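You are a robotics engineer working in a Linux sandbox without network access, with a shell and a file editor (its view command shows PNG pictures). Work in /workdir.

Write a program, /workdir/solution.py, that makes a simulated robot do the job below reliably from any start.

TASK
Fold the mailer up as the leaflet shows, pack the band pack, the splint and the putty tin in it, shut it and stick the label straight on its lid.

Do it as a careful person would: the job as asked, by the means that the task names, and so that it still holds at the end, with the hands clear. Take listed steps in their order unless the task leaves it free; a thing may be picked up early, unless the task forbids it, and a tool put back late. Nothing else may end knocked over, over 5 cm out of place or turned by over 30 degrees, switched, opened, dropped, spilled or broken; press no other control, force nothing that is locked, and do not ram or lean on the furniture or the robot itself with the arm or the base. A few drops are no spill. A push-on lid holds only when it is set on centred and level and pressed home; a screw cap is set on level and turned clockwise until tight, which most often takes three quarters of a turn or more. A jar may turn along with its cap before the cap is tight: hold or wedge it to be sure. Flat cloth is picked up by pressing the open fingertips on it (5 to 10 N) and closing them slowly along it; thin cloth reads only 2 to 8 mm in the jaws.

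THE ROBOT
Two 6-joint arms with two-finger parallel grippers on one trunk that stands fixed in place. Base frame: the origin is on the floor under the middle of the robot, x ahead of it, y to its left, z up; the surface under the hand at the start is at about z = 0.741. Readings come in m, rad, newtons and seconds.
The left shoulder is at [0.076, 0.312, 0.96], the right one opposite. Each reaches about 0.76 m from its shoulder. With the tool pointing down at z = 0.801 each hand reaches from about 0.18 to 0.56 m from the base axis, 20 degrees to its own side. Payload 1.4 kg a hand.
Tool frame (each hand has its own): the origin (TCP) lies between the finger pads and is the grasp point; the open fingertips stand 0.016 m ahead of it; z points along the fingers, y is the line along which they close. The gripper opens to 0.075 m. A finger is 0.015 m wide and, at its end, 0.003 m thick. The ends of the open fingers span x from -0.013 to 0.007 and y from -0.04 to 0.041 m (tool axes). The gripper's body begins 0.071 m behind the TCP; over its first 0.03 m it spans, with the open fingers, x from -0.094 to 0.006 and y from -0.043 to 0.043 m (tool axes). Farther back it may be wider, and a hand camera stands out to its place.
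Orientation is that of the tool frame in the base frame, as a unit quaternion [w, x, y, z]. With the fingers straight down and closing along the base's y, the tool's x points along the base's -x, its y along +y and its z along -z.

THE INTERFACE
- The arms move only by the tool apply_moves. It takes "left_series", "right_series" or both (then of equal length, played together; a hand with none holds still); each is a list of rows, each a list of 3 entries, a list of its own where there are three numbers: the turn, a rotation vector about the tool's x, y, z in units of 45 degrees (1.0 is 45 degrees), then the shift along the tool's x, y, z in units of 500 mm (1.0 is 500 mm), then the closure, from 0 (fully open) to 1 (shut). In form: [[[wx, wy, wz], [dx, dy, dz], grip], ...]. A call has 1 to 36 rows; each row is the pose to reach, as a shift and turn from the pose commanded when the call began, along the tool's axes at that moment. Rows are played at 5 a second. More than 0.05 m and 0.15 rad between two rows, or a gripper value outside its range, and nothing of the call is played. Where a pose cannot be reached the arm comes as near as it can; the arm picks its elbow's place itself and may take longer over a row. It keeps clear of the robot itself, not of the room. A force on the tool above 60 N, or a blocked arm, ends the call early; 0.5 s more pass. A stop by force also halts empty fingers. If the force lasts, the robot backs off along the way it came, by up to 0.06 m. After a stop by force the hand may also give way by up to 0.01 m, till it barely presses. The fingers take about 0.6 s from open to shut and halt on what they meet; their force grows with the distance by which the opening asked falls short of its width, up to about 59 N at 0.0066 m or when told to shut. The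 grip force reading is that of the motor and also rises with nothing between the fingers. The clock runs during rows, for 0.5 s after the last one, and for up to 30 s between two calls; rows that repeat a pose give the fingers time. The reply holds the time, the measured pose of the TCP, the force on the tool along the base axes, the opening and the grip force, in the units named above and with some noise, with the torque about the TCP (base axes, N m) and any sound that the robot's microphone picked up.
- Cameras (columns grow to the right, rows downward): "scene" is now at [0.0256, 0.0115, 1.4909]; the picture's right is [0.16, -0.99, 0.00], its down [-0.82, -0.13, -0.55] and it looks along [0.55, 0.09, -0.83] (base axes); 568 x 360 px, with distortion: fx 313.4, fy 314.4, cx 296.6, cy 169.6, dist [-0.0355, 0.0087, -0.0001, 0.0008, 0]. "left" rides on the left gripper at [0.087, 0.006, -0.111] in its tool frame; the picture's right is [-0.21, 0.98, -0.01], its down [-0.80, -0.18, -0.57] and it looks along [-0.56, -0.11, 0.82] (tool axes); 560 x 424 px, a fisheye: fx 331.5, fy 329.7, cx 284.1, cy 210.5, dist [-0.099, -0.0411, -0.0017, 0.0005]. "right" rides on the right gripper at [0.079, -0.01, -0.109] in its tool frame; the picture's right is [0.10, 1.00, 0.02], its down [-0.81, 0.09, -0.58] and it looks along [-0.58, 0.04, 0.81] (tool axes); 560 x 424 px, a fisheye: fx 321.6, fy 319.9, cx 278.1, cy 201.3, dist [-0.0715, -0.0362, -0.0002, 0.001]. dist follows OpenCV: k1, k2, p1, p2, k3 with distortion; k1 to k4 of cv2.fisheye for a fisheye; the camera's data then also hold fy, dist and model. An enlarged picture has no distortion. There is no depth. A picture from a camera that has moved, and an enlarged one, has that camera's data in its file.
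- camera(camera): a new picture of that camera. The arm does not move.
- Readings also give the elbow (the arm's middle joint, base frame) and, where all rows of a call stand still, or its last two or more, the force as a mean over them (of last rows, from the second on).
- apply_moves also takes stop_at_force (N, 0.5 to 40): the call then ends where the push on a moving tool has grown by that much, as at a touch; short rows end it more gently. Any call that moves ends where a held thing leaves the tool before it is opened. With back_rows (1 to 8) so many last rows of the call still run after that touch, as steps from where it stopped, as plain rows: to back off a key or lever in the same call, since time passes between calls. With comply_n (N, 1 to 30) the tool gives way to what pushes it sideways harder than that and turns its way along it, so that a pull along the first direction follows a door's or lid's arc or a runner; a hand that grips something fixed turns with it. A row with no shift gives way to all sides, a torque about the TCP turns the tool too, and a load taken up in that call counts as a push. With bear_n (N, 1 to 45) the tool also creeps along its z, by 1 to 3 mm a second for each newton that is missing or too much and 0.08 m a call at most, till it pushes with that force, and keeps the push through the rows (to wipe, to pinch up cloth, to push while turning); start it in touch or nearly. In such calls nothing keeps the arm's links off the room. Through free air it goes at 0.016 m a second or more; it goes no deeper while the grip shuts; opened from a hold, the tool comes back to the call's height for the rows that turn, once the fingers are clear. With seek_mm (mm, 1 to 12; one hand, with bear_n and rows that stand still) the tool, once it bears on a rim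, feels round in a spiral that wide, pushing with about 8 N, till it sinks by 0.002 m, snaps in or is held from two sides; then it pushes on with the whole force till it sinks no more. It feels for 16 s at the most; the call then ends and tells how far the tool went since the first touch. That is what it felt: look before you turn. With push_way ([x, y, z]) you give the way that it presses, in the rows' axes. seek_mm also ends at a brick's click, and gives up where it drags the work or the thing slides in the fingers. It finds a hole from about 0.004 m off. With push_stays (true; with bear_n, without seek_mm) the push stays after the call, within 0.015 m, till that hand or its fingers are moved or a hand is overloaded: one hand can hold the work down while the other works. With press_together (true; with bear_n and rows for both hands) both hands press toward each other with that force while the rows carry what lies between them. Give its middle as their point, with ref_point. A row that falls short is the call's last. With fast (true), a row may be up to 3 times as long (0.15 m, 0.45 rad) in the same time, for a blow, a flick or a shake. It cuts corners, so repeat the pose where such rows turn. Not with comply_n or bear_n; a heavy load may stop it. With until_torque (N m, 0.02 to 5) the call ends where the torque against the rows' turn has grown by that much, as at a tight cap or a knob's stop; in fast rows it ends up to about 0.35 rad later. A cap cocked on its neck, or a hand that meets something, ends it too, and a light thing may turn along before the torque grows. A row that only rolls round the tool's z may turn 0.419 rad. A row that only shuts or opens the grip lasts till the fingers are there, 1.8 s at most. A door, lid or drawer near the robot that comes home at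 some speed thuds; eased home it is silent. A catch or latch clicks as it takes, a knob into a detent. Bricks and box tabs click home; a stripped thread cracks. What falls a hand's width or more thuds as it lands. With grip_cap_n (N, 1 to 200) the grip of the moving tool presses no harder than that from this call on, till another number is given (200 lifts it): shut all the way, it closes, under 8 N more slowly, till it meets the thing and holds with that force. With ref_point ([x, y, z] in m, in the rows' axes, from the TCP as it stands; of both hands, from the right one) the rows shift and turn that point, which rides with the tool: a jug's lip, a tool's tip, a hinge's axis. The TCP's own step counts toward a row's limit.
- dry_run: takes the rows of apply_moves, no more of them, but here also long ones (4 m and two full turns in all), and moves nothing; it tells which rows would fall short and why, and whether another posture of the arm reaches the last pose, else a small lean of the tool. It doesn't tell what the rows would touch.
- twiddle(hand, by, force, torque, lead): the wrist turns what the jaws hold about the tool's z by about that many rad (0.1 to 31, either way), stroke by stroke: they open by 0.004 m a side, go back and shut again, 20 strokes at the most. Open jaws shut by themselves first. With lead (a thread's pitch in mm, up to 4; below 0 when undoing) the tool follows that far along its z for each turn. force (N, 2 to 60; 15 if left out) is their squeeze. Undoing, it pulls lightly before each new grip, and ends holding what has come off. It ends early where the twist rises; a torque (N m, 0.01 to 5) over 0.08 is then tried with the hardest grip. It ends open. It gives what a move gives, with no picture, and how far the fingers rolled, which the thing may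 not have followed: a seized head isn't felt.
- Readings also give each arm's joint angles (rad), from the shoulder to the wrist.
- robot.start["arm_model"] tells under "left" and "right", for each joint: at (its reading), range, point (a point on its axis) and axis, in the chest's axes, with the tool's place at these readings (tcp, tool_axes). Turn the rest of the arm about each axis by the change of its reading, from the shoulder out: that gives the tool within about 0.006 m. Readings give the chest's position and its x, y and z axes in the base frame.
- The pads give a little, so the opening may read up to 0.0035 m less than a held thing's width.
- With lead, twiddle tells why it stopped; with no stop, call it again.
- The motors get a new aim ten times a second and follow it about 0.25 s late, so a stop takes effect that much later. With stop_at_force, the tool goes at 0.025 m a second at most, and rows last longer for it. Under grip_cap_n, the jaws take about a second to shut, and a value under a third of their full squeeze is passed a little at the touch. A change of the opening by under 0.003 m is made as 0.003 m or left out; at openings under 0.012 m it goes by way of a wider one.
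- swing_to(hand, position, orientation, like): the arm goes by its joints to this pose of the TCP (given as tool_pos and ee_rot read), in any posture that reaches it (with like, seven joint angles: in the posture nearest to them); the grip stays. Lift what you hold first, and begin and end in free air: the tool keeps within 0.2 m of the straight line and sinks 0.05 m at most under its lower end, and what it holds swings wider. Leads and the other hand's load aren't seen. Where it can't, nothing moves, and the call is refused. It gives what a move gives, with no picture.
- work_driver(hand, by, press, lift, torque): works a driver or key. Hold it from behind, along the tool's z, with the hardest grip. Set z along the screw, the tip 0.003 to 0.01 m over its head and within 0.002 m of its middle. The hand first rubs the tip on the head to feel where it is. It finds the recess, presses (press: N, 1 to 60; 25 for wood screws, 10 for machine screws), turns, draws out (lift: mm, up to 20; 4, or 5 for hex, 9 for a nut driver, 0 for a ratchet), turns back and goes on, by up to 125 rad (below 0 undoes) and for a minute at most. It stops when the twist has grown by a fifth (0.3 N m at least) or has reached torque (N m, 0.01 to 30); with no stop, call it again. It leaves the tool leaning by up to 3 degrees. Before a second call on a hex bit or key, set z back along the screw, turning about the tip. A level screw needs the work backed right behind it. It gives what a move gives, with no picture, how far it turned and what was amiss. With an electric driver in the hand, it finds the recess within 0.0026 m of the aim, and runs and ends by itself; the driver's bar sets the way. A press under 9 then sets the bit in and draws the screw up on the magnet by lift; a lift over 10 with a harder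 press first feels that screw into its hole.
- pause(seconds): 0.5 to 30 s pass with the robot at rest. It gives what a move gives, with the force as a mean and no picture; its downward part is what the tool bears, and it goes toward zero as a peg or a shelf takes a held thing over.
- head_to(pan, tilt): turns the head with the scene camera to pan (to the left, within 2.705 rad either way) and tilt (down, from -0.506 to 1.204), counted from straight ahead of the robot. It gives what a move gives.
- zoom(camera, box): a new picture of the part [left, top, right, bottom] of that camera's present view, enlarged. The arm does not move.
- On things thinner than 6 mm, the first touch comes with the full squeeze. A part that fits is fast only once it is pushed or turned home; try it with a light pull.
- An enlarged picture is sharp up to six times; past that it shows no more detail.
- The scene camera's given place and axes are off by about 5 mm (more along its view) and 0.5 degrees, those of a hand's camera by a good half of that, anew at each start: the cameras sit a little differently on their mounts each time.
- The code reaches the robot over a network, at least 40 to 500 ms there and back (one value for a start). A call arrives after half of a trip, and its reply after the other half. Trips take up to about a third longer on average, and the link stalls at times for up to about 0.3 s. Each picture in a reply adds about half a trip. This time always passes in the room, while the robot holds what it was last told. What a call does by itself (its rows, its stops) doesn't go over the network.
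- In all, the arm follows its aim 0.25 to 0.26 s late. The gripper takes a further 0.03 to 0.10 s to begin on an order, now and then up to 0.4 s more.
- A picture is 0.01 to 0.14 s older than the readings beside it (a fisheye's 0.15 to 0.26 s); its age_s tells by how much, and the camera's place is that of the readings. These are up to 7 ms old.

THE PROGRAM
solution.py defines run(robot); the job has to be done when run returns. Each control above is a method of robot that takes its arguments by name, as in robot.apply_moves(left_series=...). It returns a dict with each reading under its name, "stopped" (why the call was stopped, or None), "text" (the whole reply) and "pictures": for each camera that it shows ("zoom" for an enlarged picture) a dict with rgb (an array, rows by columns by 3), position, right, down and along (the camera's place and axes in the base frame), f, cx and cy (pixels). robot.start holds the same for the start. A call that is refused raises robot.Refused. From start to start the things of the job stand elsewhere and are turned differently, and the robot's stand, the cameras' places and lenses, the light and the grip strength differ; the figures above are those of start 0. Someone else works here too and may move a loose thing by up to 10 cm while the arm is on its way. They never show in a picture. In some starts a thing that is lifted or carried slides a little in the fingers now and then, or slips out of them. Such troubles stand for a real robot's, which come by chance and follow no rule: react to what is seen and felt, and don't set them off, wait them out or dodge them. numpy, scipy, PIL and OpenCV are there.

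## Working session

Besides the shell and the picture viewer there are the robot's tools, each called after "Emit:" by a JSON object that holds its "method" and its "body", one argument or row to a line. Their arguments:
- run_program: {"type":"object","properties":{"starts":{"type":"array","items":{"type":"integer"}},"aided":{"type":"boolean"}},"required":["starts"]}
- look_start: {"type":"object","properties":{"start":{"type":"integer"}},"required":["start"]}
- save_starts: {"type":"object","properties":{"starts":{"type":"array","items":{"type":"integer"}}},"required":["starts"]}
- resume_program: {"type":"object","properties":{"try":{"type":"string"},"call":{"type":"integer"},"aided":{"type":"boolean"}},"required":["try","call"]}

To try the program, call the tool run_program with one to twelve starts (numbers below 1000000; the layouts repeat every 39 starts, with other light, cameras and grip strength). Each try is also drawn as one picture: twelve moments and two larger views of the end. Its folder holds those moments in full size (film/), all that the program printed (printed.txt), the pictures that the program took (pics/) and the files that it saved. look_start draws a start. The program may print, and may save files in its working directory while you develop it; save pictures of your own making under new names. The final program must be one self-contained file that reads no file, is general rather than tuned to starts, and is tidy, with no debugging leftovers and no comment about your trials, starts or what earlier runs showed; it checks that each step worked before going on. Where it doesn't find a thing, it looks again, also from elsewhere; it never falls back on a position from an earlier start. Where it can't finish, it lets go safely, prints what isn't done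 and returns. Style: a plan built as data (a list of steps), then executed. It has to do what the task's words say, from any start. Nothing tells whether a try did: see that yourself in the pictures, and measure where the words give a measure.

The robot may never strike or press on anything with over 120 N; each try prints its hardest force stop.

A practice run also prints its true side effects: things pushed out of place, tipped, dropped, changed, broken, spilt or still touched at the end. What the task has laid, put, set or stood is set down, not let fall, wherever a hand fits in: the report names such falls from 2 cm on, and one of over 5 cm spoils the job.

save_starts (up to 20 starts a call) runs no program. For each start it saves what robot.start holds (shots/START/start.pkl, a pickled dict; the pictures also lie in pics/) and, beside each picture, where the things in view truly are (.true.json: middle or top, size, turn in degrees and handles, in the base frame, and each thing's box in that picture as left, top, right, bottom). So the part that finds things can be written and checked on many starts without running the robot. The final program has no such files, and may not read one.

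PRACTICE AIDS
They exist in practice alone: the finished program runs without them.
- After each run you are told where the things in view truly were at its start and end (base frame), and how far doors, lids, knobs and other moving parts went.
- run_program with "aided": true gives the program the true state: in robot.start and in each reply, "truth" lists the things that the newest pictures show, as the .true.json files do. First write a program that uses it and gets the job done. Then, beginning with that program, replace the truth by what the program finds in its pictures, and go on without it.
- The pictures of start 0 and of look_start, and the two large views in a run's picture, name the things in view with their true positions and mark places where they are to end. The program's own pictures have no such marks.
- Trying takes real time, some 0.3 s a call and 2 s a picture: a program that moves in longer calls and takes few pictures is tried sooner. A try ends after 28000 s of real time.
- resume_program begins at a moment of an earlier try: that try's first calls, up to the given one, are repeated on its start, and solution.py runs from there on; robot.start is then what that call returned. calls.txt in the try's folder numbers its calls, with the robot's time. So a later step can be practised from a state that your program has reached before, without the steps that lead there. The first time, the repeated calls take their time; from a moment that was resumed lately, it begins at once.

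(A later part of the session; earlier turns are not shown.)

```bash
cd /workdir && ls runs/146_start252 runs/146_start252/film; cat runs/146_start252/printed.txt | tail -30 | cut -c1-400; cat exp/dev.py | head -150
```

```text
runs/146_start252:
bads.pkl
calls.txt
eye.pkl
film
film.png
log.txt
pics
printed.txt
snaps.pkl
solution.py

runs/146_start252/film:
00_0s.png
01_49s.png
02_132s.png
03_216s.png
04_446s.png
05_702s.png
06_965s.png
07_1326s.png
08_1614s.png
09_1619s.png
10_1623s.png
11_1626s.png

# ---- development helpers
import time,pickle,traceback,base64,zlib
np.set_printoptions(formatter={'float':lambda v:'%.0f'%v},linewidth=200)
_LOG=open('log.txt','w')
NOW=[0,0];FELL=[];UNTIL=[]
def log(*a):
    _LOG.write(' '.join(map(str,a))+'\n');_LOG.flush()
def print(*a): log('PRINT',*a)
TRUE_NAMES={'front wall':'front','back wall':'back','lid':'lid','tuck flap':'tuck'};SHORT={'front':'F','back':'B','lid':'lid','tuck':'tuck'}
for _s in HANDS:
    for _n,_m,_k in (('front ear','front ear','fe'),('back ear','back ear','be'),('outer wall','outer','o'),('wall top','top','t'),('inner wall','inner','i'),('lid wing','wing','w')):
        TRUE_NAMES[f'{_s} {_n}']=f'{_s} {_m}';SHORT[f'{_s} {_m}']=_s[0].upper()+_k
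TRUTH={};TRUE_ANGLES={};FRESH=set()
def take_truth(r):
    if r.get('truth'): FRESH.clear()
    for t in r.get('truth') or []:
        TRUTH[t['name']]=t
        if 'now' in t and t['name'][7:] in TRUE_NAMES: TRUE_ANGLES[TRUE_NAMES[t['name'][7:]]]=t['now'];FRESH.add(TRUE_NAMES[t['name'][7:]])
KNOWN=('stops so far','time_s','chest','head pan','left joints','right joints')+tuple(h+'_'+k for h in HANDS for k in ('tool','ee','contact','moment','opening','grip','joint','elbow','mean'))
def callers(n=7): return '>'.join(f.name for f in traceback.extract_stack()[-n-2:-2] if f.name[0] not in '_<' and f.name not in('play','move','note','execute','perform'))
def wrapped(owner,name):
    def deco(f):
        space=globals() if owner is None else None
        old=space[name] if space else getattr(owner,name)
        def _new(*a,**k): return f(old,*a,**k)
        space.__setitem__(name,_new) if space else setattr(owner,name,_new)
    return deco
@wrapped(Eyes,'corrected')
def _(old,self,r,camera):
    _moved(r);return old(self,r,camera)
def _moved(r):
    before=dict(TRUTH);take_truth(r);NOW[1]+=1
    if any(TRUTH[n]['centre'][2]<.6 for n in ('mailer',*ITEMS) if n in TRUTH) and not FELL: FELL.append(1);raise RuntimeError('fell')
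    for n in ('mailer','label',*ITEMS):
        c,d=before.get(n),TRUTH.get(n)
        if c and not VERB[0] and (math.dist(c['centre'],d['centre'])>.004 or abs(c['yaw']-d['yaw'])>2) and not (n!='mailer' and re.search('carry|label',callers(14))) and not (n=='mailer' and re.search('slide|drag',callers(14))):
            log('   MOVED',n,f"[{NOW[0]:.0f}s]",np.subtract(d['centre'],c['centre'])*1000,'%.0f'%(d['yaw']-c['yaw']),callers())
@wrapped(Rig,'note')
def _(old,self,r):
    NOW[0]=r['time_s'];_moved(r)
    e=' ; '.join(l for l in r['text'].replace(r['stopped'] or '@','').split('\n') if l and not l.startswith(KNOWN))
    if e or r['stopped']: log('   >>',f"[{r['time_s']:.0f}s]",r['stopped'] or '',e[:200],callers())
    return old(self,r)
def true_mailer():
    m=TRUTH['mailer'];return level(*m['centre'][:2],(m['centre'][2]+sum(m['foot_top_z']))/3-0.0015,m['yaw']*DEG)
def pstr(T): return f"{T[:3,3]*1000} {yaw_of(T)/DEG:.0f}"
def estr(T,t,period=360): return f"err{(T[:2,3]-t['centre'][:2])*1000} {wrap(yaw_of(T)/DEG-t['yaw'],period):.1f}" if t else ''
def astr(b):
    s=''
    for n,k in SHORT.items():
        a,t=b.angles[n],TRUE_ANGLES.get(n,0)
        if 'top' in n: continue
        if 'inner' in n: h=n.split()[0];a,t=rolled(b.angles,h),t+TRUE_ANGLES.get(h+' top',0)
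        if n in b.locked_creases() and (n not in FRESH or abs(a-t)<4): continue
        if abs(a)>2.5 or n in FRESH and abs(t)>4: s+=f" {k}={a:.0f}"+(f"(!{t:.0f})" if n in FRESH and abs(a-t)>4 else '')
    return s
@wrapped(MailerFit,'track')
def _(old,*a):
    r=old(*a);COVER.append(r[2]);return r
COVER=[]
@wrapped(None,'find_mailer')
def _(old,b):
    COVER.clear();t=time.process_time()
    try: old(b)
    finally: log(f"  SEEN [{NOW[0]:.0f}s] {pstr(b.mailer)} {estr(b.mailer,TRUTH.get('mailer'))} c{np.array(COVER)*100} {time.process_time()-t:.0f}s |"+astr(b))
@wrapped(None,'find_blank')
def _(old,b):
    old(b);log(f"  BLANK {pstr(b.mailer)} {estr(b.mailer,TRUTH.get('mailer'))} dz{(b.mailer[2,3]-true_mailer()[2,3])*1e3 if TRUTH else 0:.1f} edge {b.edge[0]:.3f} {b.edge[1]:.2f}")
@wrapped(None,'find_item')
def _(old,b,n):
    was=b.items.get(n)
    try: old(b,n)
    except Trouble: log('  ITEM',n,'NOT FOUND');raise
    i,t=b.items[n],TRUTH.get(n)
    if not was or gap(was.place,i.place)[0]>.003 or 'pack' in callers(2): log(f"  ITEM {n} {pstr(i.place)} {estr(i.place,t,180)} size{i.size*1e3}",*((np.array(t['size'])*1e3,'tilt',t['tilt']) if t else ()),'in',pstr(inverse(b.mailer)@i.place))
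@wrapped(None,'find_label')
def _(old,b):
    old(b);t=TRUTH.get('label');log(f"  LABEL {pstr(b.label)} {estr(b.label,t)}",'dz%.1f'%((b.label[2,3]-t['centre'][2])*1e3) if t else '')
def snapshot(b):
    d={k:v for k,v in vars(b).items() if k not in('rig','arms','eyes','random','items')};d['items']={n:vars(i) for n,i in b.items.items()}
    return dict(bench=d,arms={h:(a.errors,a.mount) for h,a in b.arms.items()},correction=b.eyes.correction,call=NOW[1])
SNAPS=[]
@wrapped(None,'perform')
def _(old,b,step,attempt):
    SNAPS.append(pickle.loads(pickle.dumps(snapshot(b))));pickle.dump(SNAPS,open('snaps.pkl','wb'))
    log(f"STEP [{NOW[0]:.0f}s #{NOW[1]}] {step.what} ({attempt}) cpu {time.process_time():.0f}");old(b,step,attempt)
@wrapped(Trouble,'__init__')
def _(old,self,*a):
    old(self,*a);self.where=callers(6)
Trouble.__str__=lambda self:self.args[0]+' @'+self.where
def resumed(robot,blob):
    s=pickle.loads(zlib.decompress(base64.b64decode(blob)));r=robot.pause(seconds=0.5)
    for h in HANDS: r['pictures'].update(robot.camera(camera=h)['pictures'])
    robot.start=r;b=Bench(Rig(robot));vars(b).update(s['bench']);b.items={n:Item(**i) for n,i in b.items.items()};b.eyes.correction=s['correction']
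    for h,a in b.arms.items(): a.errors,a.mount=s['arms'][h];b.rig.come_to_rest(h)
    b.eyes.turn(HEAD_POSES[0]);NOW[1]+=s['call']+3;return b
def state(b,tag,*hands):
    s=f"   [{NOW[0]:.0f}s] {tag}: ";Mi=inverse(b.mailer)
    for h in hands:
        a=b.arms[h];s+=f"{h[0]} tip{apply(Mi@a.at,TIP)*1000} z{(Mi@a.at)[:3,2]*9} F{Mi[:3,:3]@a.force} o{a.opening*1000:.0f} "
    log(s,' '.join(f"{SHORT[n]}={a:.0f}" for n,a in TRUE_ANGLES.items() if n in FRESH and abs(a-b.seen[n])>5))
VERB=[0];SHOT=[]
@wrapped(Bench,'play')
def _(old,self,*sts,**k):
    n=len(sts[0].stops);step=VERB[0] or n
    for i in range(0,n,step):
        ps=[st[i:i+step] for st in sts];old(self,*ps,**k)
        if SHOT and not k: shot(self,*SHOT)
        if VERB[0] or not k and n>5: state(self,f"{i+len(ps[0].stops)}/{n} lag"+''.join(f"{self.mailer[:3,:3].T@self.short_of(p)*1000}" for p in ps),*[p.hand for p in ps],*(self.holds if not VERB[0] or HOLDS else ()))
HOLDS=[]
def shot(b,p=(0,0,30),w=.16): b.eyes.close_up(apply(b.mailer,np.array(p)*MM),w,w*.7)
def why(b,hand,stop):
    r=b.room(hand,stop.angles,stop.without,(PARKED[OTHER[hand]],1.));T=b.mailer@stop.poses;ok=solve_arm(hand,T)[1]>.04
    log('why: reach',ok.sum(),'of',len(ok));T=T[ok]
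    if not len(T): return
    g=r.clearance(T,stop.closure,True);F=folded({**b.angles,**stop.angles})
    for k in np.argsort(-g)[:1]:
        parts={n:apply(b.mailer@F[n],PANEL_POINTS[n]) for n in PANELS if n not in stop.without};parts={n:p[p[:,2]>b.mailer[2,3]+.005] for n,p in parts.items()};parts.update({n:p for n,p in b.things.items() if n not in stop.without})
        far=whole_arm(OTHER[hand],PARKED[OTHER[hand]],1.)
        base=Room(b.arms[hand],r.table,np.zeros((0,3)),far).clearance(T[k:k+1],stop.closure,True)[0]
        gs={n:Room(b.arms[hand],-1,p,far).clearance(T[k:k+1],stop.closure,True)[0] for n,p in parts.items() if len(p)}
        log('  why z',(inverse(b.mailer)@T[k])[:3,2]*9,'x',(inverse(b.mailer)@T[k])[:3,0]*9,'table/trunk %.0f other %.0f'%(base*1e3,r.from_robot(T[k:k+1],stop.closure)[0]*1e3),{n:round(v*1e3) for n,v in gs.items() if v<.006})
WHY=[1]
@wrapped(Bench,'plan')
def _(old,self,hand,*choices):
    try: return old(self,hand,*choices)
    except Trouble as e:
        m=re.search(r'stop (\d+)',str(e))
        if m and WHY[0] and not re.search('dragging|at_ear|carrying|rehearse',callers(12)): why(self,hand,choices[-1][int(m[1])])
        raise
@wrapped(Room,'route')
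def _(old,self,start,goal,closure,random):
    try: return old(self,start,goal,closure,random)
    except Trouble:
        E=np.array([start,goal]);log('why route: gaps',self.clearance(E,closure)*1e3,'robot',self.from_robot(E,closure)*1e3,'room',solve_arm(self.hand,E)[1]*100,'at',(E[:,:3,3]*1e3).ravel(),closure);raise
@wrapped(None,'camera_over_blank')
def _(old,view,mailer):
    NOW[1]+=1;guess=view.pose;c=old(view,mailer);CAL.append('-' if c is None else '%.0f/%.1f'%(gap(guess,c)[0]*1e3,gap(guess,c)[1]/DEG))
    if len(CAL)==10: log('  CAL',*CAL);CAL.clear()
    return c
CAL=[]
for _n in ('drag',):
    @wrapped(None,_n)
    def _(old,b,frames,n=_n):
        old(b,frames);log(f"  {n.upper()} {len(frames)} to {pstr(frames[-1])}, got to {pstr(b.mailer)}")
for _n in ('carry','hook'):
    @wrapped(None,_n)
    def _(old,b,name,*a,n=_n):
        s=pstr(b.items[name].place);old(b,name,*a);log(f"  {n.upper()} {name} {s} to {pstr(b.items[name].place)}")
```

```bash
cd /workdir; for r in 252 261 244 257 254; do echo "== $r"; W=200 sh g.sh 146_start$r "shut the lid" 14; done
```

```text
== 252
STEP [1408s #602] shut the lid (0)
 SEEN [428 70 754] -92 | lid=65
STEP [1444s #613] press the lid home (0)
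 SEEN [427 70 754] -92 | lid=67
STEP [1464s #619] press the lid home (1)
 SEEN [426 70 754] -92 | lid=67
STEP [1490s #625] press the lid home (2)
 SEEN [425 70 754] -91 | lid=67
STEP [1521s #631] stick the label on (0)
 LABEL [441 -200 829] -62 dz7.5
 MOVED mailer [-2 -24 0] 4 stick_label>hold>travel>follow
 hanging [432 60 872] -83.0 45
 MOVED mailer [-10 -2 0] -5 
 MOVED mailer [-20 -6 0] -8 
== 261
STEP [1634s #710] shut the lid (0)
 SEEN [429 47 744] -88 | lid=69
STEP [1669s #718] press the lid home (0)
 SEEN [427 47 744] -88 | lid=71
STEP [1691s #724] press the lid home (1)
 SEEN [425 47 744] -88 | lid=71
STEP [1717s #730] press the lid home (2)
 SEEN [423 48 744] -88 | lid=72
STEP [1749s #736] stick the label on (0)
 LABEL [601 -215 819] -69 dz-0.6
 MOVED mailer [2 -18 0] 2 stick_label>hand_shot
 hanging [428 41 878] -88.0 43
 44/44 lag[2 1 1]: r tip[-25 -26 84] F[-4 5 -0] o0 l tip[-74 -23 68] F[1 -1 6] o0 lid=86
 SEEN [424 29 744] -86 | lid=73
== 244
STEP [1183s #548] shut the lid (0)
 SEEN [393 37 734] -91 | lid=71
STEP [1217s #558] press the lid home (0)
 SEEN [392 38 734] -91 | lid=72
STEP [1237s #564] press the lid home (1)
 SEEN [390 39 734] -91 | lid=72
STEP [1262s #570] press the lid home (2)
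 SEEN [388 41 734] -92 | lid=90
STEP [1292s #576] stick the label on (0)
 LABEL [536 -341 809] -105 dz2.7
 hanging [411 30 861] -91.0 43
 44/44 lag[1 -1 -0]: r tip[-24 -24 84] F[-5 2 -1] o0 l tip[-76 -24 62] F[-0 -0 5] o0 
 SEEN [387 41 734] -92 | lid=90
 LABELLED True [13 3 65] -0
== 257
STEP [1489s #638] shut the lid (0)
 MOVED mailer [-4 0 0] 0 
 SEEN [408 44 760] -87 | lid=90
STEP [1525s #648] stick the label on (0)
 LABEL [561 -87 835] -99 dz11.7
 hanging [433 29 874] -92.0 44
 44/44 lag[-1 1 -1]: r tip[-22 -26 85] F[2 -3 -1] o0 l tip[-76 -23 65] F[1 1 4] o0 
 SEEN [407 44 760] -87 | lid=72
 LABELLED False False
 STUCK [11 6 74] yaw -4.0 tilt 20 lid 74.7
STEP [1610s #679] stick the label on (1)
PRINT Could not stick the label on: the label is not to be seen @stick_label>find_label>search.
STEP [1618s #691] stick the label on (2)
PRINT Could not stick the label on: the label is not to be seen @stick_label>find_label>search.
== 254
STEP [1340s #601] shut the lid (0)
 SEEN [404 42 746] -91 | lid=90
STEP [1375s #610] stick the label on (0)
 LABEL [481 -265 821] -96 dz4.3
 hanging [434 25 895] -100.0 19
 44/44 lag[1 0 1]: r tip[-24 -25 84] F[1 -1 -0] o0 l tip[-76 -21 63] F[-1 0 6] o0 tuck=95
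 SEEN [404 42 746] -91 | lid=90
 LABELLED True [9 -5 65] 1
 STUCK [10 -3 60] yaw 1.0 tilt 2 lid 91.1
END [1461s #642] real 2133
PRINT Done.
```

View /workdir/runs/146_start261/film.png

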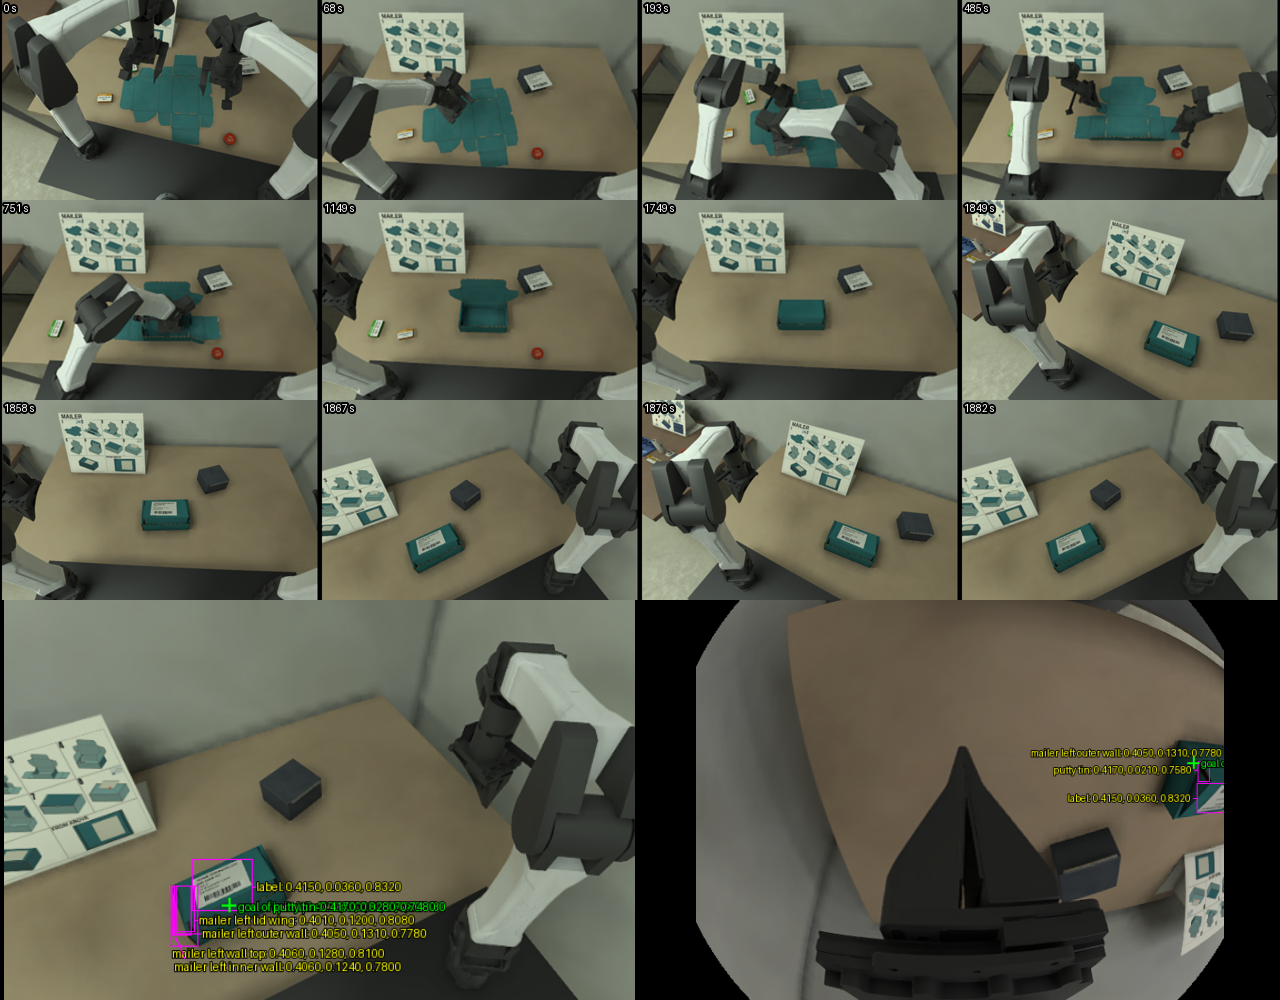

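```bash
cd /workdir && cat src/pack.py; for r in 252 261 244 257 254; do echo "== $r"; for n in "band pack" splint "putty tin"; do grep "ITEM $n" runs/146_start$r/log.txt | tail -1; done; done
```

```text
# ---------------------------------------------------------------- packing

GRIP_TILTS = np.arange(-24, 57, 8)


def turned(place, *degrees):
    return place @ pose(rot(np.outer(degrees, EZ) * DEG))


def gripping(name, places, opening, high=0, **more):
    """A stop with the fingers across a thing's width, for some places (mailer's frame); the first is liked best."""
    turns = rot(np.outer((0, 180), EZ) * DEG)[:, None] @ rot(np.outer(GRIP_TILTS, -EY) * DEG) @ axes(-EZ, -EX)
    poses = (places[:, None] @ touch((0, 0, 4), EZ, turns=turns.reshape(-1, 3, 3)).poses).reshape(-1, 4, 4)
    tilts = np.resize(GRIP_TILTS, len(poses))
    costs = ((tilts - 20) / 60) ** 2 + 0.4 * (np.arange(len(poses)) >= 2 * len(GRIP_TILTS))
    return Stop(pose(None, high * MM * EZ) @ poses, costs, closure=closure_for(opening), grasps=tilts,
                **{"without": (name,), **more})


def carrying(bench, name, places, spare, high):
    """Stops that lift a thing so high, set it down at one of the places and let go by so many mm."""
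    item = bench.items[name]
    here = turned(inverse(bench.mailer) @ item.place, *(range(0, 180, 15) if name == TIN else (0, -8, 8)))
    width = item.size[1] / MM
    wide, loose = min(75, width + 28), min(75, width + spare)
    return [gripping(name, here, wide, 60), gripping(name, here, wide), gripping(name, here, width, high),
            gripping(name, places, width, high, swing=170), gripping(name, places, width, 24),
            gripping(name, places, width, speed=0.03, without=tuple(ITEMS)), gripping(name, places, loose, without=tuple(ITEMS)),
            gripping(name, places, loose, 24, speed=0.04), gripping(name, places, loose, 85)]


def hooking(bench, name, hand):
    """Stops that draw the nearer end of a far thing toward the shoulder, which turns it lengthwise to the arm."""
    item = bench.items[name]
    here, toward = inverse(bench.mailer) @ item.place, unit(apply(inverse(item.place), ARM_BASE[hand]) * (1, 1, 0))
    way = toward if name == TIN else unit(toward + np.sign(toward) * EY)
    start = -0.05 * way if name == TIN else np.sign(toward) * (item.size * (0.3, -0.5, 0) - 0.024 * EY) - 0.006 * toward
    return [touch(apply(here, start + way * pull * MM) / MM + high * EZ, EZ, near(2, -EZ, 70), without=(name,), speed=0.05)
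            for pull, high in ((0, 45), (0, 5), (45, 5), (85, 5), (75, 45))]


def seats(bench, name):
    """Where a thing may lie in the box: the cartons at its ends, clear of the wings, and the tin between them.

    A carton goes in with its outer edge raised, which keeps the thick part of the finger off the side wall.
    """
    edges = {}
    for other, item in bench.items.items():
        if other not in (name, TIN) and other in bench.achieved:
            x = (inverse(bench.mailer) @ item.place)[0, 3]
            edges[np.sign(x)] = x - np.sign(x) * item.size[1] / 2
    if name == TIN:
        return [turned(level((edges.get(-1, -0.03) + edges.get(1, 0.03)) / 2, 0.008, CARD, 0), 90, 75, 105)]
    width = bench.items[name].size[1]
    return [about((s * (0.078 - width), 0, CARD), -s * 14 * DEG * EY) @ turned(level(s * (0.078 - width / 2), 0.005, CARD, 0), 90)
            for s in (1, -1) if s not in edges]


def is_inside(bench, name):
    x, y, _ = (inverse(bench.mailer) @ bench.items[name].place)[:3, 3]
    return abs(x) < 0.08 and abs(y) < 0.04


def loose_items(bench):
    return [name for name in ITEMS if name not in bench.achieved]


def free_spots(bench, name, mailer, needed):
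    """Places in easy reach where a thing is out of the way of the work on a mailer at this pose."""
    place = bench.items[name].place
    shoulder = ARM_BASE[nearer_hands(place)[0]]
    taken = [cloud for other, cloud in bench.things.items() if other != name]
    taken += [apply(bench.mailer @ T, PANEL_POINTS[panel]) for panel, T in folded(bench.angles).items() if panel]
    room, reach = distances(*taken, *needed), np.linalg.norm((GRID - shoulder)[..., :2], axis=2)
    from_work = distances(box_points(mailer @ pose(None, HUB), (0.56, 0.4, 0.01)))
    liking = np.minimum(room, 0.11) + 0.5 * np.minimum(from_work, 0.12) - 0.3 * np.abs(reach - 0.36)
    liking -= 0.05 * np.linalg.norm((GRID - place[:3, 3])[..., :2], axis=2)
    liking[(room < 0.06) | (bench.inland(GRID) < 0.07) | (GRID[..., 0] < 0.28) | (np.abs(GRID[..., 1]) > 0.55)] = -np.inf
    for _ in range(3):
        spot = GRID.reshape(-1, 3)[liking.argmax()]
        if np.isfinite(liking.max()):
            yield turned(inverse(bench.mailer) @ level(*spot[:2], bench.mailer[2, 3], 0), 0, -30, 30, -60, 60, 90)
        liking[np.linalg.norm(GRID - spot, axis=2) < 0.06] = -np.inf


def nearer_hands(place):
    return HANDS if place[1, 3] > 0 else HANDS[::-1]


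def plan_carrying(bench, name, choices, spare, high):
    for hand in nearer_hands(bench.items[name].place):
        with contextlib.suppress(Trouble):
            return bench.plan(hand, *(carrying(bench, name, places, spare, high) for places in choices))
    return None


def carry(bench, name, stroke):
    """Plays a carrying stroke, feeling by the jaws' opening whether the thing is still between them."""
    hand, rig, arm, item = stroke.hand, bench.rig, bench.arms[stroke.hand], bench.items[name]

    def feel():
        if abs(arm.opening - item.size[1]) > 9 * MM:
            raise Trouble(f"the {name} is not between the fingers")

    held = Stroke(hand, [replace(stop, closure=1) for stop in stroke.stops], stroke.poses)
    bench.begin(stroke)
    if has_moved(bench, hand, name):
        raise Trouble(f"the {name} has been moved")
    bench.play(stroke[1:2])
    bench.home_in(hand, stroke.poses[1], 1.5 * MM)
    if np.linalg.norm(bench.short_of(stroke[:2])) > 7 * MM:
        raise Trouble(f"the fingers do not get down beside the {name}")
    rig.grip(hand, 1, grip_cap_n=5)
    feel()
    bench.play(held[2:3])
    feel()
    arm.load = 0.04
    del bench.things[name]
    try:
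        bench.play(bench.begin(held[3:5]))
    except Trouble:
        bench.play(bench.begin(held[2:0:-1]))
        raise
    finally:
        bench.put(name, replace(item, place=stroke.poses[5] @ inverse(stroke.poses[1]) @ item.place))
    feel()
    bench.home_in(hand, stroke.poses[4])
    stroke.poses[5:] = pose(None, apply(arm.aim, TIP) - apply(stroke.poses[4], TIP)) @ stroke.poses[5:]
    bench.play(held[5:6])
    rig.grip(hand, stroke.stops[6].closure, grip_cap_n=200)
    arm.load = 0.0
    bench.play(stroke[7:])


def hook(bench, name):
    hand = nearer_hands(bench.items[name].place)[0]
    bench.play(bench.begin(bench.plan(hand, hooking(bench, name, hand))))


def set_aside(bench, name, mailer, needed=()):
    """Lays a thing on a free spot; if it is out of the hands' reach, draws it nearer."""
    for places in free_spots(bench, name, mailer, needed):
        if stroke := plan_carrying(bench, name, [places], 28, 40):
            return carry(bench, name, stroke)
    return hook(bench, name)


def pack(bench, attempt, name):
    if not is_inside(bench, name):
        stroke = plan_carrying(bench, name, seats(bench, name), 7, 92)
        if not stroke:
            return set_aside(bench, name, bench.mailer)
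        carry(bench, name, stroke)
        bench.step_back()
        find_mailer(bench)
        find_item(bench, name)
    if is_inside(bench, name):
        bench.achieved.add(name)
    return None
== 252
  ITEM band pack [414 20 757] -0 err[1 -3] -0.5 size[80 47 18] [82 48 19] tilt 0 in [46 6 3] 91
  ITEM splint [412 123 757] 6 err[2 -3] -0.2 size[69 41 18] [69 42 19] tilt 0 in [-57 1 3] 98
  ITEM putty tin [429 65 757] -7 err[1 -3] 85.1 size[50 50 18] [52 52 19] tilt 0 in [1 12 3] 86
== 261
  ITEM band pack [413 88 747] 10 err[10 0] 0.1 size[79 47 18] [79 46 18] tilt 0 in [-49 2 3] 99
  ITEM splint [423 -16 747] 1 err[11 1] 0.4 size[65 38 16] [65 39 17] tilt 0 in [56 8 3] 90
  ITEM putty tin [420 33 747] -5 err[11 0] -14.6 size[48 48 17] [49 49 20] tilt 0 in [7 7 3] 84
== 244
  ITEM band pack [399 92 737] -1 err[-4 1] 0.1 size[77 46 18] [79 47 18] tilt 0 in [-54 3 3] 90
  ITEM splint [398 -17 737] -1 err[-7 1] 0.3 size[75 45 19] [74 44 18] tilt 0 in [55 3 3] 90
  ITEM putty tin [403 37 737] -3 err[-4 0] -29.8 size[51 51 19] [54 54 18] tilt 0 in [2 7 3] 88
== 257
  ITEM band pack [414 97 763] 1 err[-4 2] 0.0 size[76 45 17] [83 49 18] tilt 0 in [-55 7 3] 90
  ITEM splint [418 -13 763] 1 err[-6 2] -0.2 size[73 43 18] [74 45 19] tilt 0 in [55 9 3] 90
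  ITEM putty tin [415 40 763] -3 err[-7 2] 77.5 size[49 49 18] [50 50 20] tilt 0 in [1 7 3] 86
== 254
  ITEM band pack [416 108 749] 173 err[-2 3] 1.1 size[84 50 19] [83 49 18] tilt 0 in [-53 7 3] -90
  ITEM splint [402 1 749] 173 err[-0 2] -0.3 size[66 39 17] [66 40 18] tilt 0 in [55 6 3] -90
  ITEM putty tin [411 53 749] 0 err[-2 2] -86.8 size[53 53 19] [54 54 20] tilt 0 in [3 9 3] 97
```

```bash
cd /workdir && sed -n 150,220p exp/dev.py; cat exp/l2.py exp/go.py; sed -n '716,732p' runs/146_start261/calls.txt | cut -c1-300
```

```text
        s=pstr(b.items[name].place);old(b,name,*a);log(f"  {n.upper()} {name} {s} to {pstr(b.items[name].place)}")
@wrapped(Bench,'rehearse')
def _(old,b,action,mailer,items=()):
    def act(*a):
        try: action(*a)
        except Trouble as e: log('   not at',pstr(mailer),e.args[0][4:],'hold'*('hold' in e.where),*items);raise
    return old(b,act,mailer,items)
@wrapped(None,'execute')
def _(old,b,plan):
    t=time.time()
    if UNTIL: plan=plan[:[s.what for s in plan].index(UNTIL[0])]
    try: return old(b,plan)
    except Exception: log('CRASH',*['\n  '+l.strip()[:170] for l in traceback.format_exc().split('\n') if l.strip() and l.strip()[0] not in '~^'][-5:]);return []
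    finally: SNAPS.append(snapshot(b));pickle.dump(SNAPS,open('snaps.pkl','wb'));log(f"END [{NOW[0]:.0f}s #{NOW[1]}] real {time.time()-t:.0f} cpu {time.process_time():.0f}")

BADS=[]
@wrapped(MailerFit,'track')
def _(old,self,mailer,guesses,turns):
    r=old(self,mailer,guesses,turns);A=r[1];T={n:TRUE_ANGLES[n] for n in FRESH}
    e=max([abs(A[n]-T[n]) for n in T if not re.search('top|inner',n)]+[abs(rolled(A,h)-rolled(T,h)) for h in HANDS if h+' top' in T and h+' inner' in T]+[0])
    if e>9 or r[2]<.88 or 20<guesses[-1]['lid']: BADS.append(dict(call=NOW[1],pose=self.view.pose,height=self.height,locked=self.locked,mailer=mailer,guesses=guesses,turns=list(turns),truth=T,e=e));pickle.dump(BADS,open('bads.pkl','wb'))
    return r
EYE=[]
def hand_shot(b,hand,tag,**k):
    b.rig.wait();r=b.rig.robot.camera(camera=hand);_moved(r);a=b.arms[hand];p=dict(r['pictures'][hand]);p['rgb']=cv2.imencode('.png',p['rgb'])[1]
    EYE.append(dict(tag=tag,call=NOW[1],pic=p,pose=a.at@a.camera_mount(),tool=a.at,mailer=b.mailer,label=b.label,truth=copy.deepcopy({n:TRUTH.get(n) for n in ('label','mailer',*ITEMS)}),**k));pickle.dump(EYE,open('eye.pkl','wb'))
@wrapped(Bench,'begin')
def _(old,b,st):
    r=old(b,st);c=callers(3)
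    if c.endswith('stick_label') and len(st.stops)<12: hand_shot(b,st.hand,'label')
    return r
@wrapped(Bench,'home_in')
def _(old,b,hand,*a):
    old(b,hand,*a)
    if callers(3).endswith('stick_label') and b.holds: hand_shot(b,hand,'hanging');shot(b,(0,0,90));t=TRUTH.get('label');log('   hanging',*((np.array(t['centre'])*1e3,t['yaw'],t['tilt']) if t else ()))
@wrapped(None,'has_moved')
def _(old,*a):
    NOW[1]+=1;return old(*a)
LABELS=[]
@wrapped(None,'fit_label')
def _(old,*a):
    LABELS.append(old(*a));return LABELS[-1]
@wrapped(None,'is_labelled')
def _(old,b):
    r=old(b);L=LABELS[-1];log('  LABELLED',r,L is not None and pstr(inverse(b.mailer)@L))
    if TRUTH: t,m=TRUTH['label'],TRUTH['mailer'];log('  STUCK',apply(inverse(level(*m['centre'][:2],b.mailer[2,3],m['yaw']*DEG)),np.array(t['centre']))*1e3,'yaw',t['yaw']-m['yaw'],'tilt',t['tilt'],'lid',TRUE_ANGLES['lid'])
    return r
def tell(b,tag):
    b.rig.grip('right',b.arms['right'].closure);T=TRUE_ANGLES
    log(f" [{NOW[0]:.0f}] {tag}: tip{b.tip('left')} F{b.mailer[:3,:3].T@b.arms['left'].force} o{b.arms['left'].opening*1e3:.0f} |",*(n+' %.1f'%T[n]+'?'*(n not in FRESH) for n in ('lid','tuck','front') if n in T))
def go(b):
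    b.angles['floor']=b.seen['floor']=0
    @wrapped(Bench,'play')
    def _(old,b,st,**k):
        for i in range(len(st.stops)): old(b,st[i:i+1],**k);tell(b,'%.0f x%.1f'%(st.stops[i].angles['lid'],np.linalg.norm(k.get('extra',0))))
    shut_lid(b,0);b.step_back();find_mailer(b)
    press_lid(b,4);b.step_back();find_mailer(b)
def go(b):
    b.attempts.clear();left=execute(b,PLAN);b.recover();log('LEFT',[s.what for s in left][:1])
716 1665.1 s apply_moves
717 1668.9 s apply_moves
718 1669.3 s zoom
719 1673.9 s apply_moves
720 1677.5 s apply_moves
721 1683.3 s pause
722 1686.9 s apply_moves
723 1690.8 s apply_moves
724 1691.1 s zoom
725 1695.5 s apply_moves
726 1698.9 s apply_moves
727 1709.7 s pause
728 1713.3 s apply_moves
729 1717.0 s apply_moves
730 1717.3 s zoom
731 1721.8 s apply_moves
732 1725.6 s apply_moves
```

```bash
cd /workdir && ls -d runs/1[23]*start42 | tr '\n' ' '; for r in $(ls -d runs/*start42 | tail -3); do echo "== $r"; tail -22 $r/log.txt | cut -c1-150; done
```

```text
runs/120_start42 runs/135_start42 runs/138_start42 runs/139_start42 == runs/140_start42
   MOVED band pack [1687s] [-15 430 115] 89 go>step_back>travel>follow
   MOVED splint [1687s] [-124 317 115] 88 go>step_back>travel>follow
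   MOVED putty tin [1687s] [-67 337 121] 87 go>step_back>travel>follow
  SEEN [1687s] [335 464 748] -4 err[40 73] -3.7 c[24 76] 1s | F=89 B=90 lid=-5(!8) tuck=101(!172) Lbe=90 Lw=92 Rfe=90 Rbe=90 Ro=90 Ri=179 Rw=91
   MOVED mailer [1692s] [91 142 -66] 27 begin>travel>follow
   MOVED band pack [1692s] [81 167 -57] 25 begin>travel>follow
   MOVED splint [1692s] [92 116 -75] 23 begin>travel>follow
   MOVED putty tin [1692s] [81 158 -71] 28 begin>travel>follow
   MOVED mailer [1698s] [-15 -135 4] 0 
   MOVED band pack [1698s] [-18 -126 -30] 2 
   MOVED splint [1698s] [-25 -126 -18] 5 
   MOVED putty tin [1698s] [-29 -111 -37] -311 
   MOVED mailer [1706s] [-5 -37 -19] -1 
   MOVED band pack [1706s] [-7 -33 -9] 1 
   MOVED splint [1706s] [-9 -28 0] 1 
   MOVED putty tin [1706s] [-12 -24 2] 333 
 [1707] pressed: tip[-21 -42 116] F[-0 0 -1] o10 | lid 30.8 tuck 172.0 front 90.4
   MOVED mailer [1708s] [-96 23 93] -26 go>step_back>travel>follow
   MOVED band pack [1708s] [-83 1 89] -23 go>step_back>travel>follow
   MOVED splint [1708s] [-89 55 114] -23 go>step_back>travel>follow
   MOVED putty tin [1708s] [-83 35 106] -29 go>step_back>travel>follow
  SEEN [1708s] [329 474 748] -9 err[59 90] -8.8 c[79 79] 3s | F=60(!90) B=88 lid=-7(!20) tuck=49(!172) Lbe=90 Lw=58(!91) Rfe=90 Rbe=90 Ro=90 Ri=179 Rw
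== runs/141_start42
   MOVED mailer [1676s] [-9 2 0] 1 
   MOVED band pack [1676s] [-9 1 0] 0 
   MOVED splint [1676s] [-10 2 0] 0 
   MOVED putty tin [1676s] [-9 2 0] 1 
 [1677] 9: tip[-20 -43 88] F[0 2 -0] o36 | lid 66.1 tuck 120.4 front 89.4
 [1679] 10: tip[-20 -44 99] F[1 1 -1] o46 | lid 56.9 tuck 114.2 front 89.4
   MOVED mailer [1682s] [-26 2 0] 3 
   MOVED band pack [1682s] [-24 1 0] 4 
   MOVED splint [1682s] [-30 2 0] 3 
   MOVED putty tin [1682s] [-28 2 0] 3 
 [1683] 11: tip[-22 -82 135] F[0 0 -0] o52 | lid 37.6 tuck 97.1 front 89.4
   MOVED mailer [1687s] [23 47 0] -10 go>step_back>travel>follow
   MOVED band pack [1687s] [9 43 0] -10 go>step_back>travel>follow
   MOVED splint [1687s] [29 46 0] -9 go>step_back>travel>follow
   MOVED putty tin [1687s] [19 42 0] -9 go>step_back>travel>follow
  SEEN [1687s] [423 67 748] -96 err[1 -8] -0.8 c[95] 0s | F=89 B=90 lid=36 tuck=101 Lfe=90 Lbe=90 Lw=92 Rfe=90 Rbe=90 Ro=90 Ri=179 Rw=91
   MOVED mailer [1704s] [-8 2 0] 2 
   MOVED band pack [1704s] [-4 2 0] 2 
   MOVED splint [1704s] [-9 2 0] 3 
   MOVED putty tin [1704s] [-7 3 0] 3 
 [1706] pressed: tip[-26 -40 117] F[-0 0 -0] o0 | lid 61.7 tuck 78.4 front 91.0
  SEEN [1709s] [416 70 748] -94 err[2 -7] -0.6 c[94] 1s | lid=55 tuck=72(!78) Lfe=90 Lbe=90 Rfe=90 Rbe=90 Ro=90 Ri=179
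== runs/142_start42
 [1666] 3 x0.7: tip[-19 37 171] F[0 0 3] o30 | lid 5.2 tuck 119.7 front 89.3
 [1668] 11 x0.0: tip[-19 30 163] F[-0 -1 3] o28 | lid 9.1 tuck 130.3 front 89.4
 [1671] 26 x0.0: tip[-19 10 152] F[1 1 3] o28 | lid 21.4 tuck 131.3 front 89.4
 [1674] 40 x0.0: tip[-19 -11 135] F[1 0 5] o28 | lid 36.6 tuck 130.7 front 89.4
 [1676] 55 x0.0: tip[-19 -27 114] F[-0 -2 3] o28 | lid 52.0 tuck 130.3 front 89.4
 [1679] 70 x0.0: tip[-19 -34 85] F[-1 -1 2] o28 | lid 70.5 tuck 128.9 front 89.4
 [1682] 72 x0.0: tip[-19 -42 83] F[-0 0 2] o42 | lid 72.2 tuck 102.1 front 89.4
 [1684] 75 x0.0: tip[-19 -51 82] F[-0 0 2] o61 | lid 75.6 tuck 100.6 front 89.4
 [1686] 83 x0.0: tip[-19 -55 68] F[-0 0 2] o61 | lid 86.0 tuck 96.4 front 89.4
 [1689] 90 x0.0: tip[-18 -55 60] F[-1 0 6] o61 | lid 91.2 tuck 96.5 front 89.3
 [1691] 90 x0.0: tip[-19 -56 59] F[2 0 13] o61 | lid 91.2 tuck 96.5 front 89.3
 [1700] 90 x0.0: tip[-21 -58 61] F[-1 0 -0] o61 | lid 90.7 tuck 96.5 front 89.4
 [1704] 60 x0.0: tip[-21 -50 174] F[1 0 -1] o67 | lid 90.7 tuck 96.5 front 89.4
  SEEN [1708s] [437 19 748] -89 err[1 -9] -1.0 c[96] 0s | lid=90 Lfe=90 Lbe=90 Rfe=90 Rbe=90 Ro=90 Ri=179
 [1715] 84 x0.0: tip[-24 -43 79] F[1 0 0] o0 | lid 90.7 tuck 96.5 front 89.4
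 [1718] 86 x0.0: tip[-27 -48 67] F[-0 -1 0] o0 | lid 90.7 tuck 96.5 front 89.4
 [1720] 88 x0.0: tip[-27 -48 64] F[1 -0 2] o0 | lid 91.2 tuck 96.4 front 89.4
 [1722] 90 x0.0: tip[-27 -48 64] F[-1 -1 3] o0 | lid 91.2 tuck 96.4 front 89.4
 [1724] 90 x0.0: tip[-28 -48 63] F[0 -0 10] o0 | lid 91.2 tuck 96.4 front 89.4
 [1752] 90 x0.0: tip[-24 -44 66] F[1 1 -2] o0 | lid 91.1 tuck 97.0 front 89.4
 [1756] 90 x0.0: tip[-25 -45 160] F[-0 0 -0] o0 | lid 91.1 tuck 97.0 front 89.4
  SEEN [1760s] [437 19 748] -89 err[1 -8] -1.0 c[95] 0s | lid=90 Lfe=90 Lbe=90 Rfe=90 Rbe=90 Ro=90 Ri=179
```

```bash
cd /workdir && python3 - <<E
import json,glob
f=sorted(glob.glob('shots/0/**/*scene*.true.json',recursive=True))[0]
d=json.load(open(f))
for t in (d if isinstance(d,list) else d.get('things',d)):
    if any(k in t['name'] for k in ('lid','tuck')) or t['name'] in('mailer','band pack'): print(t)
E
python3 tools/pic.py 146_start261:718,736 146_start252:613,631 146_start244:570,576 cols=3 scale=0.7 2>&1 | tail -1
```

```text
{'name': 'mailer', 'centre': [0.407, -0.007, 0.742], 'size': [0.206, 0.123, 0.003], 'yaw': -87.0, 'tilt': 0, 'foot_top_z': [0.741, 0.744], 'box': [289, 185, 370, 235]}
{'name': 'band pack', 'centre': [0.591, 0.289, 0.75], 'size': [0.079, 0.046, 0.018], 'yaw': 86.0, 'tilt': 0, 'foot_top_z': [0.741, 0.758], 'box': [225, 129, 255, 148]}
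{'name': 'mailer right lid wing', 'centre': [0.598, -0.112, 0.742], 'handles': [[0.612, -0.134, 0.742]], 'moves': 'turns', 'axis': [-1.0, -0.05, 0.0], 'pivot': [0.594, -0.089, 0.742], 'now': 0.0, 'shut_open': [90.0, 0.0]}
```

```bash
cd /workdir && cat > exp/l3.py <<'E'
def tell(b,tag):
    b.rig.grip('right',b.arms['right'].closure);T=TRUE_ANGLES
    log(f" [{NOW[0]:.0f}] {tag}: tip{b.tip('left')} F{b.mailer[:3,:3].T@b.arms['left'].force} o{b.arms['left'].opening*1e3:.0f} |",*(SHORT[n]+' %.1f'%T[n]+'?'*(n not in FRESH) for n in ('lid','tuck','left wing','right wing','front','back') if n in T))
def go(b):
    UNTIL.append('shut the lid');b.attempts.clear();execute(b,PLAN)
    @wrapped(Bench,'play')
    def _(old,b,st,**k):
        for i in range(len(st.stops)):
            old(b,st[i:i+1],**k)
            if st.stops[i].angles['lid']>59: tell(b,'%.0f f%.1f'%(st.stops[i].angles['lid'],np.linalg.norm(st.stops[i].force)))
    shut_lid(b,0);b.step_back();find_mailer(b)
    press_lid(b,5);b.step_back();find_mailer(b)
    press_lid(b,5);b.step_back();find_mailer(b)
E
sh r.sh 146_start261 645 l3
```

```text
(no output)
```

Emit:
{"method": "resume_program", "body": {
  "try": "146_start261",
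  "call": 645,
  "aided": true
}}

```text
start 261: the program ran to its end; ended at 1814 s after 138 calls; force stops 0; side effects: none; picture: runs/147_start261/film.png
truly, at the start (base frame, m): mailer middle [0.42, 0.025, 0.746], turned 11.0 degrees; band pack middle [0.515, 0.321, 0.754], turned 27.0 degrees; mailer inside top [0.419, 0.029, 0.748], turned 11.0 degrees; splint middle [0.31, 0.382, 0.754], turned -74.0 degrees; putty tin middle [0.251, -0.194, 0.755], turned 95.0 degrees; label middle [0.591, -0.216, 0.82], turned -69.0 degrees; mailer left front ear middle [0.313, -0.09, 0.746], turned to -0.0 degrees (shut 90.0, open 0.0); mailer left outer wall middle [0.288, -0.002, 0.746], turned to 0.0 degrees (shut 90.0, open 0.0); mailer left wall top middle [0.253, -0.008, 0.746], turned to 0.0 degrees (shut 90.0, open 0.0); mailer front wall middle [0.438, -0.066, 0.746], turned to 0.0 degrees (shut 90.0, open 0.0); mailer left inner wall middle [0.22, -0.015, 0.746], turned to 0.0 degrees (shut 90.0, open 0.0); mailer left lid wing middle [0.271, 0.184, 0.746], turned to 0.0 degrees (shut 90.0, open 0.0); mailer left back ear middle [0.277, 0.09, 0.746], turned to 0.0 degrees (shut 90.0, open 0.0); mailer lid middle [0.384, 0.206, 0.746], turned to -0.0 degrees (shut 90.0, open 0.0); mailer back wall middle [0.402, 0.116, 0.746], turned to -0.0 degrees (shut 90.0, open 0.0); mailer tuck flap middle [0.367, 0.292, 0.746], turned to -0.0 degrees (shut 90.0, open 0.0)
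truly, at the end (base frame, m): mailer middle [0.411, 0.045, 0.746], turned -89.0 degrees; band pack middle [0.412, 0.099, 0.757], turned -171.0 degrees; mailer inside top [0.415, 0.045, 0.748], turned -89.0 degrees; splint middle [0.421, -0.018, 0.757], turned -177.0 degrees; putty tin middle [0.416, 0.038, 0.758], turned 10.0 degrees; label middle [0.591, -0.216, 0.82], turned -69.0 degrees; mailer left wall top middle [0.409, 0.146, 0.81], turned to 80.3 degrees (shut 90.0, open 0.0); mailer left lid wing middle [0.404, 0.138, 0.809], turned to 88.6 degrees (shut 90.0, open 0.0); mailer left outer wall middle [0.409, 0.149, 0.778], turned to 89.6 degrees (shut 90.0, open 0.0); mailer left inner wall middle [0.409, 0.142, 0.78], turned to 99.0 degrees (shut 90.0, open 0.0)
truly, parts that move: mailer left front ear turns from 90 (shut) to 0 (open) degrees: -0 at the start, -34.6 to 148.9 on the way, 89.5 at the end; mailer left outer wall turns from 90 (shut) to 0 (open) degrees: 0 at the start, -0.1 to 90.6 on the way, 89.6 at the end; mailer left wall top turns from 90 (shut) to 0 (open) degrees: 0 at the start, 0 to 80.3 on the way, 80.3 at the end; mailer front wall turns from 90 (shut) to 0 (open) degrees: 0 at the start, 0 to 150.1 on the way, 89.4 at the end; mailer left inner wall turns from 90 (shut) to 0 (open) degrees: 0 at the start, 0 to 109.7 on the way, 99 at the end; mailer left lid wing turns from 90 (shut) to 0 (open) degrees: 0 at the start, -0.1 to 150.1 on the way, 88.6 at the end; mailer left back ear turns from 90 (shut) to 0 (open) degrees: 0 at the start, -24.2 to 142.3 on the way, 89.5 at the end; mailer lid turns from 90 (shut) to 0 (open) degrees: -0 at the start, -1.3 to 91.4 on the way, 68.1 at the end
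```

```bash
cd /workdir; r=$(ls runs | tail -1); W=170 sh g.sh $r "bend the lid" 70
```

```text
STEP [1451s #653] bend the lid's wings (0)
 SEEN [414 40 744] -89 | lid=6 Lw=49 Rw=50
STEP [1489s #665] bend the tuck flap (0)
 MOVED mailer [11 6 -1] 2 
 SEEN [422 45 744] -87 | lid=9 tuck=38 Lw=48 Rw=48
STEP [1521s #675] fold the tuck flap (0)
 SEEN [425 45 744] -88 | lid=6 tuck=103 Lw=49 Rw=49
STEP [1549s #685] fold the left wing (0)
 SEEN [424 45 744] -89 | lid=5 tuck=105(!98) Lw=91 Rw=49
STEP [1597s #702] fold the right wing (0)
 SEEN [425 45 744] -89 | lid=5 tuck=110(!98) Lw=89 Rw=93
END [1642s #718] real 335
 [1664] 70 f2.3: tip[-19 -33 87] F[-1 -1 3] o29 | lid 68.3 tuck 129.1 Lw 88.5 Rw 91.2 F 89.4 B 91.2
 [1666] 72 f2.6: tip[-19 -40 85] F[-1 -0 3] o42 | lid 70.1 tuck 102.8 Lw 88.6 Rw 91.2 F 89.4 B 91.2
 [1669] 75 f3.1: tip[-20 -50 84] F[-0 -1 2] o61 | lid 74.2 tuck 101.3 Lw 88.7 Rw 91.2 F 89.4 B 91.2
 [1672] 83 f4.0: tip[-18 -54 69] F[-0 1 1] o61 | lid 84.0 tuck 97.6 Lw 88.9 Rw 91.2 F 89.4 B 91.2
 [1674] 90 f5.0: tip[-18 -57 58] F[0 1 5] o61 | lid 91.3 tuck 97.6 Lw 89.1 Rw 91.2 F 89.3 B 91.2
 [1677] 90 f12.0: tip[-18 -57 57] F[1 -1 10] o61 | lid 91.3 tuck 97.6 Lw 89.1 Rw 91.2 F 89.4 B 91.2
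 [1686] 90 f0.0: tip[-19 -55 67] F[-0 -0 0] o61 | lid 86.7 tuck 97.5 Lw 89.0 Rw 91.2 F 89.4 B 91.2
 [1691] 60 f0.0: tip[-22 -49 177] F[0 -0 -1] o70 | lid 67.6 tuck 103.4 Lw 88.6 Rw 91.2 F 89.4 B 91.2
 SEEN [425 45 744] -89 | lid=71
 [1703] 71 f0.0: tip[-24 -34 102] F[0 0 1] o0 | lid 70.6 tuck 102.6 Lw 88.6 Rw 91.2 F 89.4 B 91.2
 [1705] 78 f2.5: tip[-25 -38 87] F[-0 1 0] o0 | lid 78.3 tuck 99.1 Lw 88.8 Rw 91.2 F 89.4 B 91.2
 [1708] 84 f2.5: tip[-24 -40 78] F[-0 1 1] o0 | lid 83.2 tuck 97.6 Lw 88.9 Rw 91.2 F 89.4 B 91.2
 [1710] 90 f2.5: tip[-24 -41 66] F[-0 0 2] o0 | lid 89.6 tuck 97.5 Lw 89.0 Rw 91.2 F 89.3 B 91.2
 [1713] 90 f11.0: tip[-26 -42 62] F[1 0 8] o0 | lid 91.3 tuck 97.6 Lw 89.1 Rw 91.2 F 89.3 B 91.2
 [1747] 90 f0.0: tip[-24 -41 67] F[-1 1 0] o0 | lid 89.8 tuck 97.9 Lw 89.0 Rw 91.2 F 89.4 B 91.2
 [1751] 90 f0.0: tip[-26 -43 161] F[0 -0 -0] o0 | lid 68.1 tuck 103.3 Lw 88.6 Rw 91.2 F 89.4 B 91.2
 SEEN [423 46 744] -89 | lid=72
 [1762] 72 f0.0: tip[-24 -36 103] F[-0 1 2] o0 | lid 70.2 tuck 102.7 Lw 88.6 Rw 91.2 F 89.4 B 91.2
 [1764] 78 f2.5: tip[-25 -40 88] F[-0 -0 2] o0 | lid 77.9 tuck 99.3 Lw 88.8 Rw 91.2 F 89.4 B 91.2
 [1767] 84 f2.5: tip[-25 -42 77] F[0 1 1] o0 | lid 83.9 tuck 97.6 Lw 88.9 Rw 91.2 F 89.4 B 91.2
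 [1769] 90 f2.5: tip[-25 -43 64] F[0 1 2] o0 | lid 91.0 tuck 97.5 Lw 89.1 Rw 91.2 F 89.4 B 91.2
 [1772] 90 f11.0: tip[-26 -43 61] F[-0 -0 10] o0 | lid 91.3 tuck 97.6 Lw 89.1 Rw 91.2 F 89.4 B 91.2
 [1806] 90 f0.0: tip[-24 -41 67] F[-0 -0 0] o0 | lid 89.9 tuck 97.9 Lw 89.0 Rw 91.2 F 89.4 B 91.2
 [1810] 90 f0.0: tip[-26 -42 161] F[-0 -0 -1] o0 | lid 68.1 tuck 103.2 Lw 88.6 Rw 91.1 F 89.4 B 91.1
 SEEN [422 46 744] -89 | lid=72
```

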